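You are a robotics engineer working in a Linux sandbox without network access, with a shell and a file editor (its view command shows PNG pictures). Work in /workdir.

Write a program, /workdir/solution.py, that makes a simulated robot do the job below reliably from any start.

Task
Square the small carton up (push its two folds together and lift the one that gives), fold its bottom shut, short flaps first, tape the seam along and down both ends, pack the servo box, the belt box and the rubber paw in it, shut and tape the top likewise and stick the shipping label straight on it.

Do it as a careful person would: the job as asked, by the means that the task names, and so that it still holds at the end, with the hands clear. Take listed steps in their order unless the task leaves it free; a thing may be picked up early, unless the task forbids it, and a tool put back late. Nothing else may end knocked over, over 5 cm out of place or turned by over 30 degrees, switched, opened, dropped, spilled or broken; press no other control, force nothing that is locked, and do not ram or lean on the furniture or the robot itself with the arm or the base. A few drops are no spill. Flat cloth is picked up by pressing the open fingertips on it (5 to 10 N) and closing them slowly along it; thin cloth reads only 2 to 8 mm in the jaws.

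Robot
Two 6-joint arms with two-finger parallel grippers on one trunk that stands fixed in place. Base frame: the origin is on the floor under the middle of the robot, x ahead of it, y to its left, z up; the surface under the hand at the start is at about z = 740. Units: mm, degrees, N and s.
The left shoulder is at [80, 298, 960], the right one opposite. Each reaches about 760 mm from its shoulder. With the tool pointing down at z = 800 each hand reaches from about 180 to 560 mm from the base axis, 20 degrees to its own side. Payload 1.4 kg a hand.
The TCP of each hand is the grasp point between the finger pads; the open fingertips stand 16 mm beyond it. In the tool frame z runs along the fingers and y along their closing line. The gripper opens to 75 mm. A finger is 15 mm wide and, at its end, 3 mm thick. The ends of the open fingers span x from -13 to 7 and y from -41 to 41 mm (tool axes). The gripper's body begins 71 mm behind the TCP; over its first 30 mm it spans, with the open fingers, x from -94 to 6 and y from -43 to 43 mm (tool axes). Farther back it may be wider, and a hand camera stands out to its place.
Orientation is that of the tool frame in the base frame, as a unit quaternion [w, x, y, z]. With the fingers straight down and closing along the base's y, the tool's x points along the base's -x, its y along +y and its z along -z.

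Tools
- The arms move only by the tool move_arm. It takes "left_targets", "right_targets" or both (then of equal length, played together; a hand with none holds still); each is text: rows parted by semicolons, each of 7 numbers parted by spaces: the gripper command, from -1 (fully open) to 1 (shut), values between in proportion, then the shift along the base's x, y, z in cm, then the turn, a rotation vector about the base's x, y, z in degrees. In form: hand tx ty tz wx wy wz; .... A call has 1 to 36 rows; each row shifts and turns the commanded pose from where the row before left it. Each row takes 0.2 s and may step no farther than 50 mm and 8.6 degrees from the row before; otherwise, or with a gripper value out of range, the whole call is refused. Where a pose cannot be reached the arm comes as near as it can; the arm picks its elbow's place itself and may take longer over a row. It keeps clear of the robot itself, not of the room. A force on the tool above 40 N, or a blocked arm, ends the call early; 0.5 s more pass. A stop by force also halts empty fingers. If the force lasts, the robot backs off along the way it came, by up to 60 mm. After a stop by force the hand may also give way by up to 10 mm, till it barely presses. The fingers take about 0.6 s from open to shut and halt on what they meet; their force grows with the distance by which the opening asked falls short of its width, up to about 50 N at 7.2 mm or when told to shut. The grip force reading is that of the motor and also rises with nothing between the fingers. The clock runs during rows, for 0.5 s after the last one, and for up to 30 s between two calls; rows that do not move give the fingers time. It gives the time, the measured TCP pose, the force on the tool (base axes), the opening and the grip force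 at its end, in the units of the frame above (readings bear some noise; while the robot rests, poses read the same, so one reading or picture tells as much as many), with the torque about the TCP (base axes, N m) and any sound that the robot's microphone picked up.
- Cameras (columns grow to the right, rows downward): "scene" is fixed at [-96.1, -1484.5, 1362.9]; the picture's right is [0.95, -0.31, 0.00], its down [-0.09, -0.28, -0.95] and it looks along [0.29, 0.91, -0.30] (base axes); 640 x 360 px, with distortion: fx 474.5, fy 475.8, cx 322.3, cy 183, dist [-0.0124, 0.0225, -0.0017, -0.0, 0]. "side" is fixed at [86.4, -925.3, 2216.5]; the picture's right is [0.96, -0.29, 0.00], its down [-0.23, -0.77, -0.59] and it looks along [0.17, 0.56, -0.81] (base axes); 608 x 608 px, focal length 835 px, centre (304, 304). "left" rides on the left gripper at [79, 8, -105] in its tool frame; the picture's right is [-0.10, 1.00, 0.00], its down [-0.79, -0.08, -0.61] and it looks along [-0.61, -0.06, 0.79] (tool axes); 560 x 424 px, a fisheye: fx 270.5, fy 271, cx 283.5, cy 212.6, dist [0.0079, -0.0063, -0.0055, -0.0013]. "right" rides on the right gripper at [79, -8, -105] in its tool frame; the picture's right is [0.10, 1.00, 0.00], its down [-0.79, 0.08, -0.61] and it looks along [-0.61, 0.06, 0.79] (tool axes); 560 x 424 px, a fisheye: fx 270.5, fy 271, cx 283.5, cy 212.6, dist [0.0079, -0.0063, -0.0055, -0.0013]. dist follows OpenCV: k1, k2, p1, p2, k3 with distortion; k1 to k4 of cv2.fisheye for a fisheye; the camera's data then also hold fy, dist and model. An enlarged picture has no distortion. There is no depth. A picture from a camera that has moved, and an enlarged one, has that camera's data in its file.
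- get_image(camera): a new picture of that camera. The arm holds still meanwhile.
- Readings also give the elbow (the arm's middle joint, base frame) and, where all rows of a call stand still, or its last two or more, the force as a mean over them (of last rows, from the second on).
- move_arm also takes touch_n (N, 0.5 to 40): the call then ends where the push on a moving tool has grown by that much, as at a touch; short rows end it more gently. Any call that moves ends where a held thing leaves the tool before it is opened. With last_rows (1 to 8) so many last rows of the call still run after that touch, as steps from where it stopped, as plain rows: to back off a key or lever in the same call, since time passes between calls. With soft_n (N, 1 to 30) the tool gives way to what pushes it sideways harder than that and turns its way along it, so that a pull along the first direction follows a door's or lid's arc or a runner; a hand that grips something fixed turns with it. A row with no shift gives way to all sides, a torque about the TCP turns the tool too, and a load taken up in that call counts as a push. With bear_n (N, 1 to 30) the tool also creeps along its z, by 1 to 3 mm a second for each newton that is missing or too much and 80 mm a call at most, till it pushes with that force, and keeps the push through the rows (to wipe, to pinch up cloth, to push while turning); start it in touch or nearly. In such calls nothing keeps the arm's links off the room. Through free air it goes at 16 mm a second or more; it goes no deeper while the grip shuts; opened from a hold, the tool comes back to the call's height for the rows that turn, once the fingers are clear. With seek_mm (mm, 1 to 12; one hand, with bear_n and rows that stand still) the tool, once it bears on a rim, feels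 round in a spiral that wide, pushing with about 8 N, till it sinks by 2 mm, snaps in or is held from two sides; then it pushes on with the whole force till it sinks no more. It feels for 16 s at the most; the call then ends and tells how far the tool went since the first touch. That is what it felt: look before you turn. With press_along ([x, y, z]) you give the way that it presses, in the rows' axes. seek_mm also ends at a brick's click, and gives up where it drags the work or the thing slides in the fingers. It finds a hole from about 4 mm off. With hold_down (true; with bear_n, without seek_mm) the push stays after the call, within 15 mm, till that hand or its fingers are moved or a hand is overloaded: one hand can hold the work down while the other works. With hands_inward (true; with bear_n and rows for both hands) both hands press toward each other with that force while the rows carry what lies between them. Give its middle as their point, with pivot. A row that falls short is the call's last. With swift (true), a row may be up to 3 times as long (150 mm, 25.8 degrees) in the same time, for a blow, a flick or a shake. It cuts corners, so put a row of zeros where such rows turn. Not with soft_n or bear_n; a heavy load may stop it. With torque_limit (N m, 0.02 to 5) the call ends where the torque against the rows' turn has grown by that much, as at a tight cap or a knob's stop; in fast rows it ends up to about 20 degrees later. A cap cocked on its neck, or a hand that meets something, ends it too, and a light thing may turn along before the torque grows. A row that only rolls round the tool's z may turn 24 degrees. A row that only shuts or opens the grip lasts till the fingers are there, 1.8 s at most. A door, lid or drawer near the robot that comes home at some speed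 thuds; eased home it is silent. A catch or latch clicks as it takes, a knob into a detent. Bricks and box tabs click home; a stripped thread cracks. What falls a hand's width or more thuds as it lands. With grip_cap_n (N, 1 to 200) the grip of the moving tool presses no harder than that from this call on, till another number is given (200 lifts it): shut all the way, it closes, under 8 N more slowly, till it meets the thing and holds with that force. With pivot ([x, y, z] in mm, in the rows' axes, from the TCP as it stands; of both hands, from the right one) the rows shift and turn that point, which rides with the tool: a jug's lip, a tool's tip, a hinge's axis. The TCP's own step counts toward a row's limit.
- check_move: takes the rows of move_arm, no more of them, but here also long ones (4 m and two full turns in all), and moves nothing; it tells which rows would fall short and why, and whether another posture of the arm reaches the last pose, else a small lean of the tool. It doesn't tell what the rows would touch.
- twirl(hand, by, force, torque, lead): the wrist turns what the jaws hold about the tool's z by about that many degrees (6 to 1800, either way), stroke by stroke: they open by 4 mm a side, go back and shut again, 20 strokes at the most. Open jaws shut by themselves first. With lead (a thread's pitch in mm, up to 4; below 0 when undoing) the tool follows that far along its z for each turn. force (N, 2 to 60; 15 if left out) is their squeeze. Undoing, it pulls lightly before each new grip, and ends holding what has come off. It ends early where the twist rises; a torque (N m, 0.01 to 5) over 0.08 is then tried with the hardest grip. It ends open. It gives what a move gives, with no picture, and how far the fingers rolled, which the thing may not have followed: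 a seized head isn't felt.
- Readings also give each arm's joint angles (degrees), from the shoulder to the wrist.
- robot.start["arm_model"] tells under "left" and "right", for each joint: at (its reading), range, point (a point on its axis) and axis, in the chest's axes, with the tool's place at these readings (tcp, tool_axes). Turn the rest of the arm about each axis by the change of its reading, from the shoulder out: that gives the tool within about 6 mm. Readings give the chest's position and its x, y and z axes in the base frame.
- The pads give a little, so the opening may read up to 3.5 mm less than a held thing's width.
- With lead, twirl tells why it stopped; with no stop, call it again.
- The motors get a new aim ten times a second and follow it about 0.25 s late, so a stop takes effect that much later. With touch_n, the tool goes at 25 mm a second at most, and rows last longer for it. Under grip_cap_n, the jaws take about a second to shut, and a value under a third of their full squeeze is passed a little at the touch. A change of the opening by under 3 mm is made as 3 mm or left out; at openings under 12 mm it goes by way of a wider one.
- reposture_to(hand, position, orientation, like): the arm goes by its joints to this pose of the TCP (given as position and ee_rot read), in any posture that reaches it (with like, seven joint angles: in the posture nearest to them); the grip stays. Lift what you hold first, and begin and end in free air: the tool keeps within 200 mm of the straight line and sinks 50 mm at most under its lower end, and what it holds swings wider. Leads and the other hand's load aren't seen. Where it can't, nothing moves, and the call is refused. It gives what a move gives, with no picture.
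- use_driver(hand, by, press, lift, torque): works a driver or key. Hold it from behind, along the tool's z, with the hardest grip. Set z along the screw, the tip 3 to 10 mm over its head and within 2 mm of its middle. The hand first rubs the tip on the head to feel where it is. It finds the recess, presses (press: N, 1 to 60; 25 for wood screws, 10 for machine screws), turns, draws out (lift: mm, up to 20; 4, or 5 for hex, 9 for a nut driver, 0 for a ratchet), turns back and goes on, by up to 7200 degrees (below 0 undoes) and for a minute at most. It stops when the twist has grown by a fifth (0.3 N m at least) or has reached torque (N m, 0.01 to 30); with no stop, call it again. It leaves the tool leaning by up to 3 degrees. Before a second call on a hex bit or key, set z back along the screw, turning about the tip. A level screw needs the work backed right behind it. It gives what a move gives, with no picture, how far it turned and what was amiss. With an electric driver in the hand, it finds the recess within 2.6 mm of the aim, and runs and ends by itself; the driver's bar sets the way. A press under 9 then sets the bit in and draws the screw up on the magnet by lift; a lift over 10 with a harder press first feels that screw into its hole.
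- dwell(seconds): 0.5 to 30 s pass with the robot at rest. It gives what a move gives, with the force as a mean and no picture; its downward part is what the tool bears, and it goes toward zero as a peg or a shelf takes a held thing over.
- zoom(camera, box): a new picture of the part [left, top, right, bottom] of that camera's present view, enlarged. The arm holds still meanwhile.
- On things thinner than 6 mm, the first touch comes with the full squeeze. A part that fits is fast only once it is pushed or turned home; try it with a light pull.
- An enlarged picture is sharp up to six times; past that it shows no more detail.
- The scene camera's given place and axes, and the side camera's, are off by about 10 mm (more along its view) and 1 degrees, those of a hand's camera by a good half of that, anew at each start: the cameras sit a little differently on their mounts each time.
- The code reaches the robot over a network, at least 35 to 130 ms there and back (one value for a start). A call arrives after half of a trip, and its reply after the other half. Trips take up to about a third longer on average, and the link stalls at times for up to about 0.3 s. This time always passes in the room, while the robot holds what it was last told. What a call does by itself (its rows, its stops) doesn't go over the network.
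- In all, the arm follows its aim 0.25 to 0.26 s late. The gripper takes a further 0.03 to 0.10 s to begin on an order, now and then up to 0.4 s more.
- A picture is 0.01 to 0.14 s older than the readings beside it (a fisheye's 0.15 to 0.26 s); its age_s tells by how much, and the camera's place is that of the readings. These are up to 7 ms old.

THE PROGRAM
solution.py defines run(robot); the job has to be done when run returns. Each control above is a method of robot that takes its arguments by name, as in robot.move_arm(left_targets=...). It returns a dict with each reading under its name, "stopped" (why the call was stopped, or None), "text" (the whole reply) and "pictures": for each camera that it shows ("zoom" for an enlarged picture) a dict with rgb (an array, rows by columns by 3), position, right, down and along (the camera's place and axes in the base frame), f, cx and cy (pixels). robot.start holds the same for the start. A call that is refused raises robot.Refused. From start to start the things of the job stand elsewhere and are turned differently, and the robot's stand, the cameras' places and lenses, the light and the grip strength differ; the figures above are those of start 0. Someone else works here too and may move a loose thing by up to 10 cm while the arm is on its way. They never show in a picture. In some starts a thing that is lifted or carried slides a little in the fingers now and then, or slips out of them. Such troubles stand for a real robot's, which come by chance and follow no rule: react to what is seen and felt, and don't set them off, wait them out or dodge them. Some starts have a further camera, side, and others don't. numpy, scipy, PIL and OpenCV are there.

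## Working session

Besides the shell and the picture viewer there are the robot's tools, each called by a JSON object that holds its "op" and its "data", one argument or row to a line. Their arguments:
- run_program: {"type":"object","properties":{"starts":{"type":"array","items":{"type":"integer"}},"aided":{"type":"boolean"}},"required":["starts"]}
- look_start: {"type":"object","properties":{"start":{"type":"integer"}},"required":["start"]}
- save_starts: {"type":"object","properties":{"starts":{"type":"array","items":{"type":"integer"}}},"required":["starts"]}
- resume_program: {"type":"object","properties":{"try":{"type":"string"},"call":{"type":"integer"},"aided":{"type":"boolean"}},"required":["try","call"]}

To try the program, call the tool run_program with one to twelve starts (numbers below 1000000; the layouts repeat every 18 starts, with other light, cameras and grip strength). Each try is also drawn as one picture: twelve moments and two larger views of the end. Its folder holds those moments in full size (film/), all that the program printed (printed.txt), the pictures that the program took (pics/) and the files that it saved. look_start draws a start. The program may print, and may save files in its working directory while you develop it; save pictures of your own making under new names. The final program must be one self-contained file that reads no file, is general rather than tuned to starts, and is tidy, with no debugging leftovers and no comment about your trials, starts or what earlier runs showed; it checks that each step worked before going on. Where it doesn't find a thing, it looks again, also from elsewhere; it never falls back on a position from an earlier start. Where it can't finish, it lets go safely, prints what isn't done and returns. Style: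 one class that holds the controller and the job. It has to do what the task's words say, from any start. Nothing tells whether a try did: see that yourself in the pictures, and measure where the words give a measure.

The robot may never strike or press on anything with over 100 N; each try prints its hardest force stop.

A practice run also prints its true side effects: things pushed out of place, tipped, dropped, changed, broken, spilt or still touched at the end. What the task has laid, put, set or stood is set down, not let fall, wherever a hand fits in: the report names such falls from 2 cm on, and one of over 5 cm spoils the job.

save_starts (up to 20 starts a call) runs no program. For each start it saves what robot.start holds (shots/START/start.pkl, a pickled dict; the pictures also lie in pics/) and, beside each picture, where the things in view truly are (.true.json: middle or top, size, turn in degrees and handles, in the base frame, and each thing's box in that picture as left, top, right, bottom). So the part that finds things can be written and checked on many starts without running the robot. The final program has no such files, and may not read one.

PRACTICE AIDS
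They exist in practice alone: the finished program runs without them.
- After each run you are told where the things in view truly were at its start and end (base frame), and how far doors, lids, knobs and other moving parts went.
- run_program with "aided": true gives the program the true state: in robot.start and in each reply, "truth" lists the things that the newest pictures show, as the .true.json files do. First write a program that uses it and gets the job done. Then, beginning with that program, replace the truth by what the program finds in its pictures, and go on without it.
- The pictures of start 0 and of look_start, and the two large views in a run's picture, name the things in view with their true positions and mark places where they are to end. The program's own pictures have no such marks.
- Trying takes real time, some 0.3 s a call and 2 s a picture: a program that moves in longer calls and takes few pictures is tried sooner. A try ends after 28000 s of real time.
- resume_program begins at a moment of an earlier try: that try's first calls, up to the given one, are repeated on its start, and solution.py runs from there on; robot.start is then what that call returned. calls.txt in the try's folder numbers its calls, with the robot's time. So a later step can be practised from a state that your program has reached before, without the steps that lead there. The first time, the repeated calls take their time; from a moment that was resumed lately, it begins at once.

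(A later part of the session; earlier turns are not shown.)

View /workdir/v/a.png

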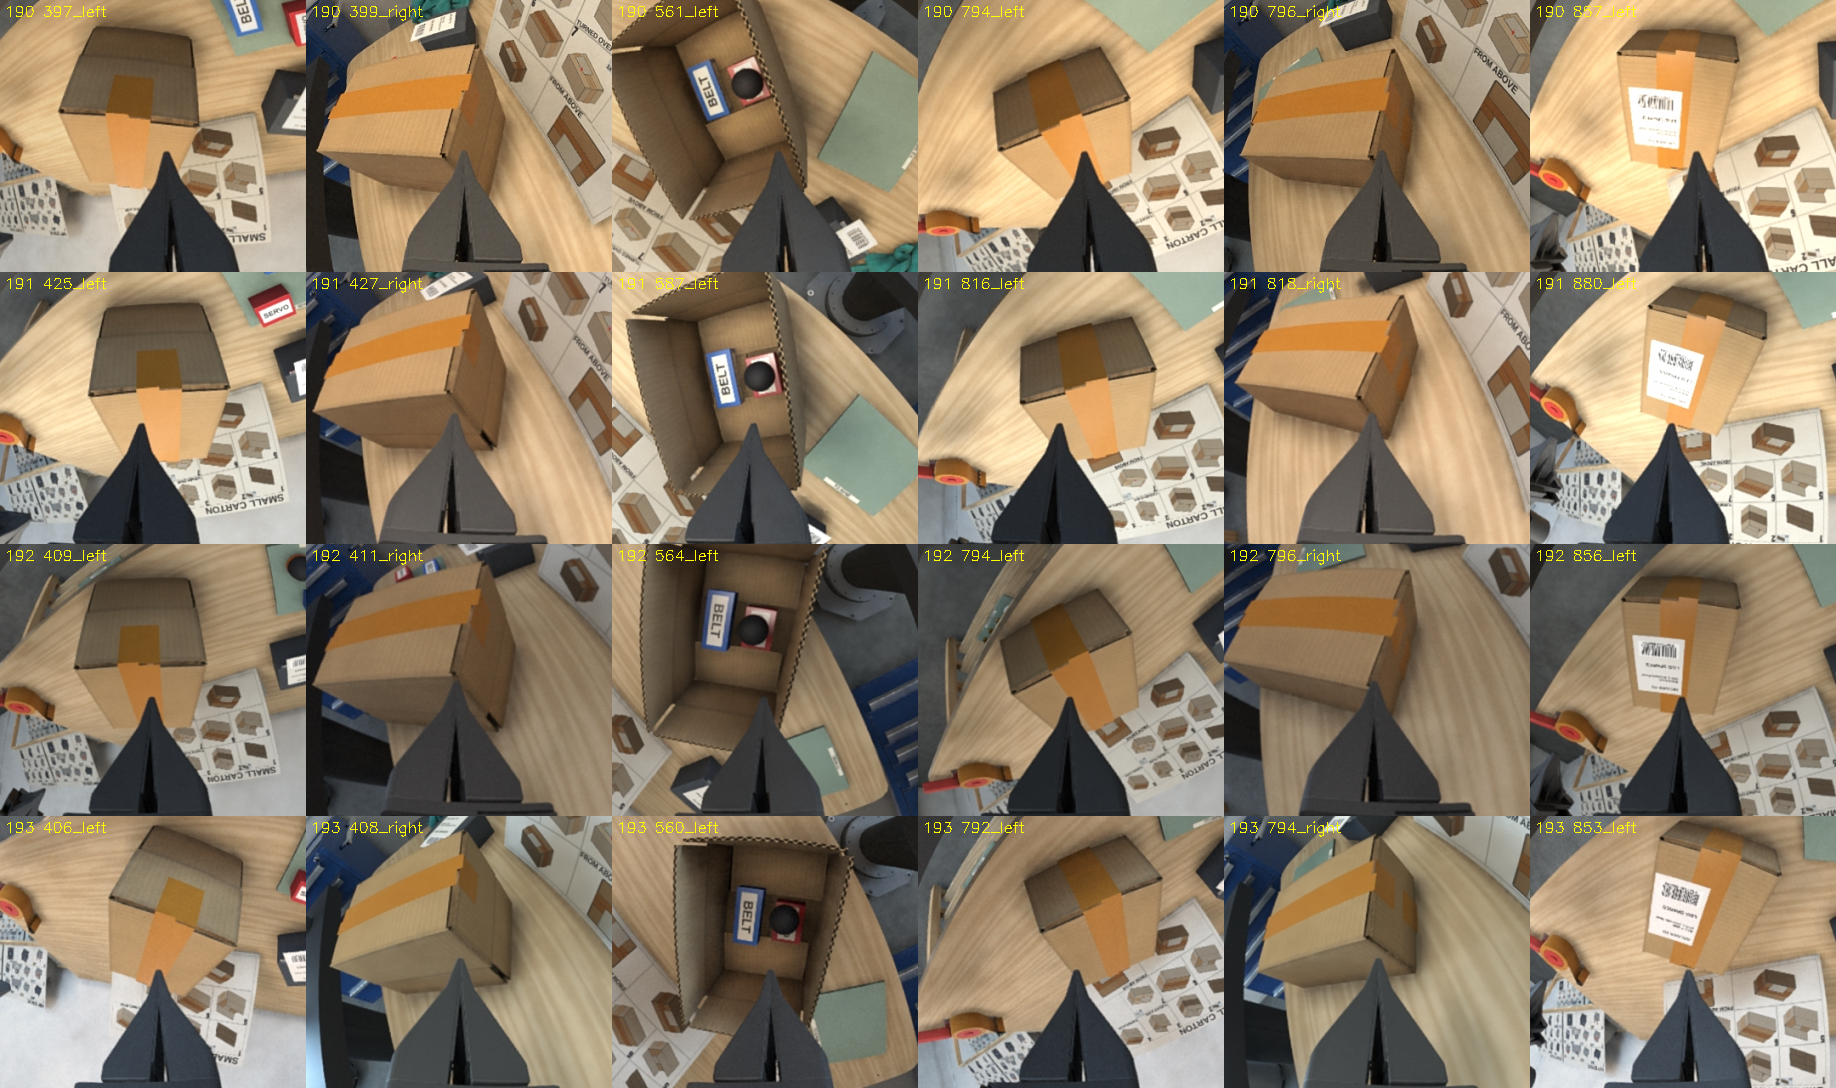

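View /workdir/v/b.png

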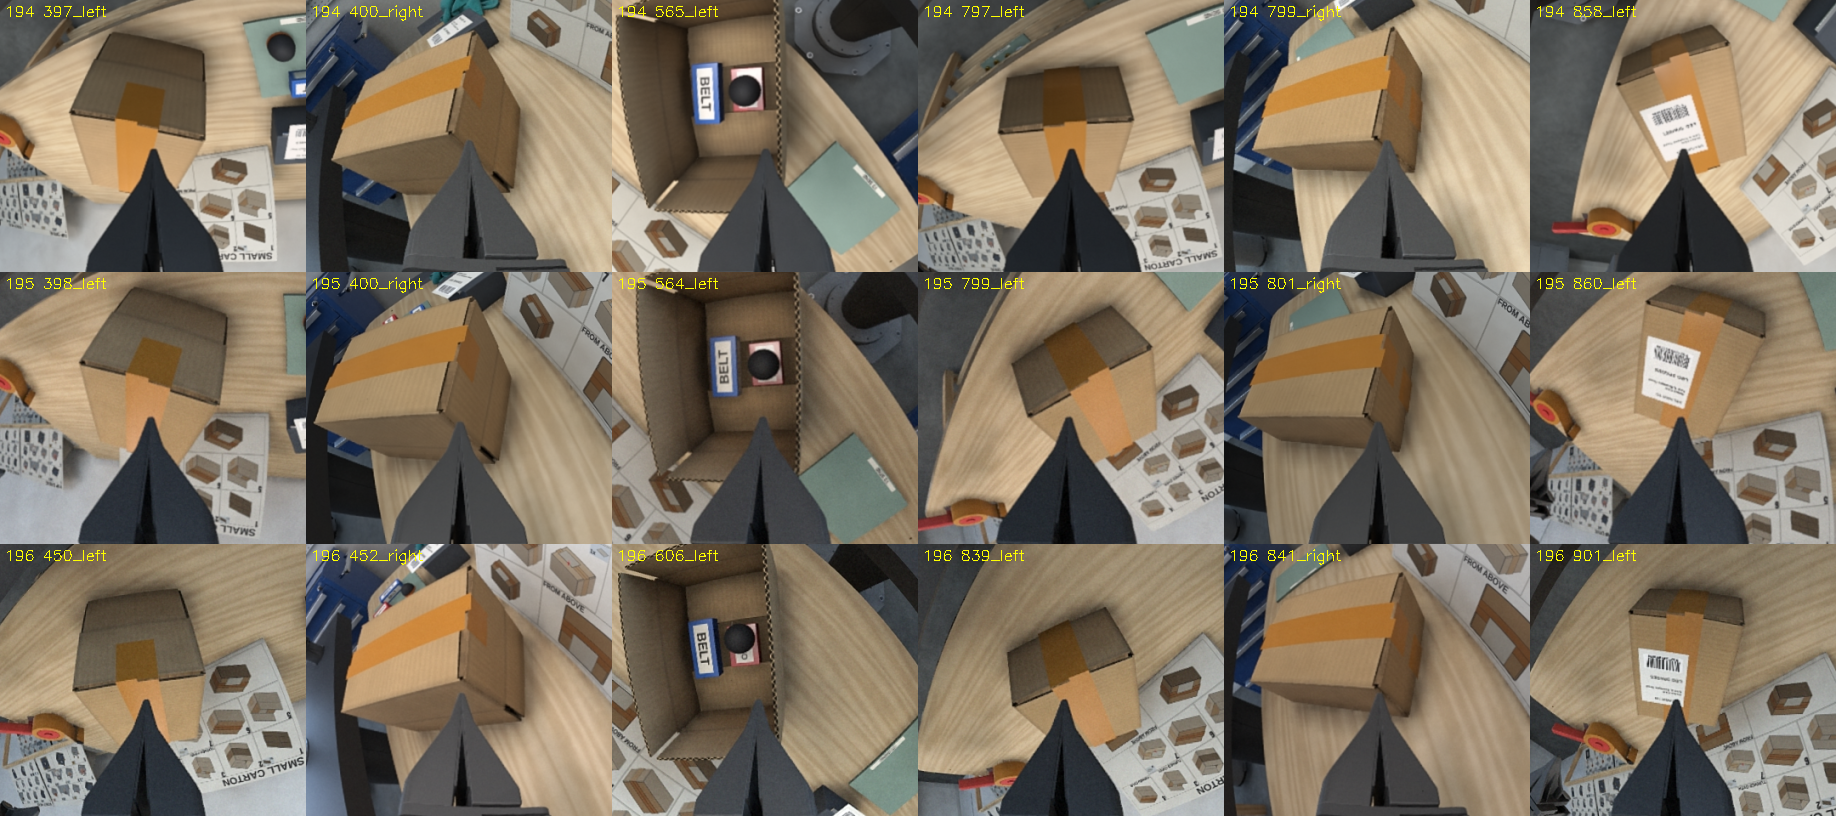

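View /workdir/v/c.png

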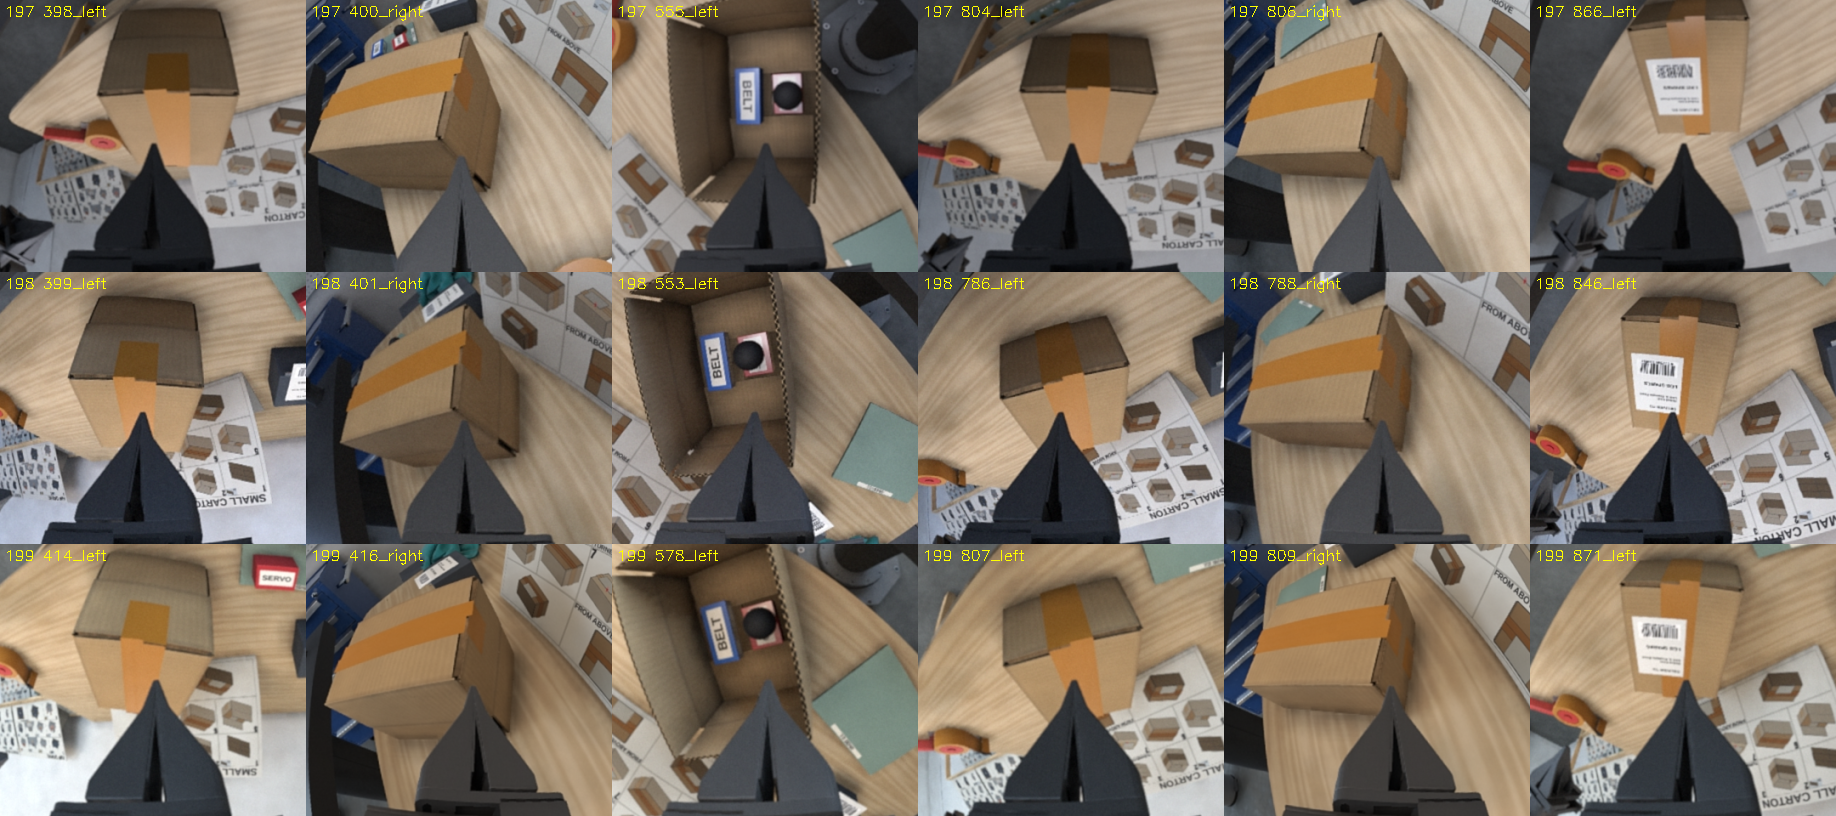

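```bash
cd /workdir && python3 -m py_compile solution.py && wc -l solution.py && grep -nE "^(import|from|class|def) " solution.py; echo ---; grep -nE "open\(|np\.load|pickle|imread|imwrite|\.save\(|truth|aided|TODO|debug|trial" solution.py | head -20; echo ---; grep -c "print(" solution.py; cmp solution.py old/final_110.py && echo unchanged
```

```text
2168 solution.py
7:import re
8:from collections import namedtuple
9:from contextlib import suppress
10:from types import SimpleNamespace
12:import cv2
13:import numpy as np
14:from scipy.linalg import block_diag
15:from scipy.spatial.distance import cdist
16:from scipy.spatial.transform import Rotation
91:def vec(*values):
95:def stack(*parts):
100:def norm(v):
104:def unit(v):
108:def dot(a, b):
112:def sind(angle):
116:def cosd(angle):
120:def atand(y, x):
124:def wrap(angle, period=360):
128:def heading(angle):
132:def mix(a, b, angle):
137:def spin(axis, angle):
141:def turned(rotation_vector):
145:def rotvec(R):
149:def axes(z, x):
156:def jaw_axes(z, closing, camera_side):
162:def on_table(x, y, yaw):
166:def at(frame, x, y, z):
170:def way(frame, x, y, z):
174:def local(frame, points):
178:def yaw_of(frame):
182:def grid(*ranges):
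187:def distinct(rows, scale):
196:def box_gap(box, centres, radii):
204:def forward(hand, q):
224:def inverse(hand, pose):
244:def margin_of(hand, aim):
248:def shifted(hand, pose, change):
256:def droop(tool, places, directions):
263:def loaded(hand, pose, point, force, moment):
270:def rows_text(opening, rows):
276:def arm_spheres(hand, q, opening, load=()):
294:def distort(lens, angle):
299:def pixels(lens, points):
306:def bearings(lens, uv):
315:def project(view, points):
319:def on_level(view, uv, height):
325:def sample(image, uv):
333:def feature_tracks(views):
372:def sum_by(index, values, count):
378:def triangulate(eyes, rays, point_of, count):
390:def tint_of(rgb):
396:def ramp(value, low, high):
401:def warmth(tint):
405:def rosiness(tint):
409:def looks_card(tint):
414:def looks_brown(tint):
418:def looks_red(tint):
422:def blueness(tint):
426:def blackness(tint):
430:def whiteness(tint):
434:def edge_maps(view):
445:def blurred_edges(views, blur):
455:def outline(solids):
472:def spots(solids, parts, places):
480:def unhidden(solids, points, eye):
489:def edge_score(views, maps, shape, about):
515:def colour_score(views, images, shape, about):
527:def placed(solids, origin, R):
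532:def blocks(*parts):
538:def standing(solids):
552:def gun_frame(x, y, yaw, roll):
558:def gun_gap(one, other):
563:def resting(solids, roll):
569:def gun_grip(x, lean, camera_side, roll=0):
584:def carton_shape(carton):
607:def middle_height(carton):
612:def carton_numbers(carton):
616:def leeway(carton):
622:def carton_frame(carton):
626:def carton_box(carton):
632:def crease(carton, flap):
639:def square_frame(carton):
644:def top_of(carton):
649:def tape_shown(view, carton, runs):
660:def seam_is_taped(views, carton):
664:def block_corners(length, width, height):
680:def fit_outline(view, rim, corners):
697:def blobs_like(view, thing, size, base, tint):
710:def on_map(field, points):
714:def spread_over(places, points):
719:def distances(mask):
723:class Packer:
2167:def run(robot):
---
---
4
unchanged
```

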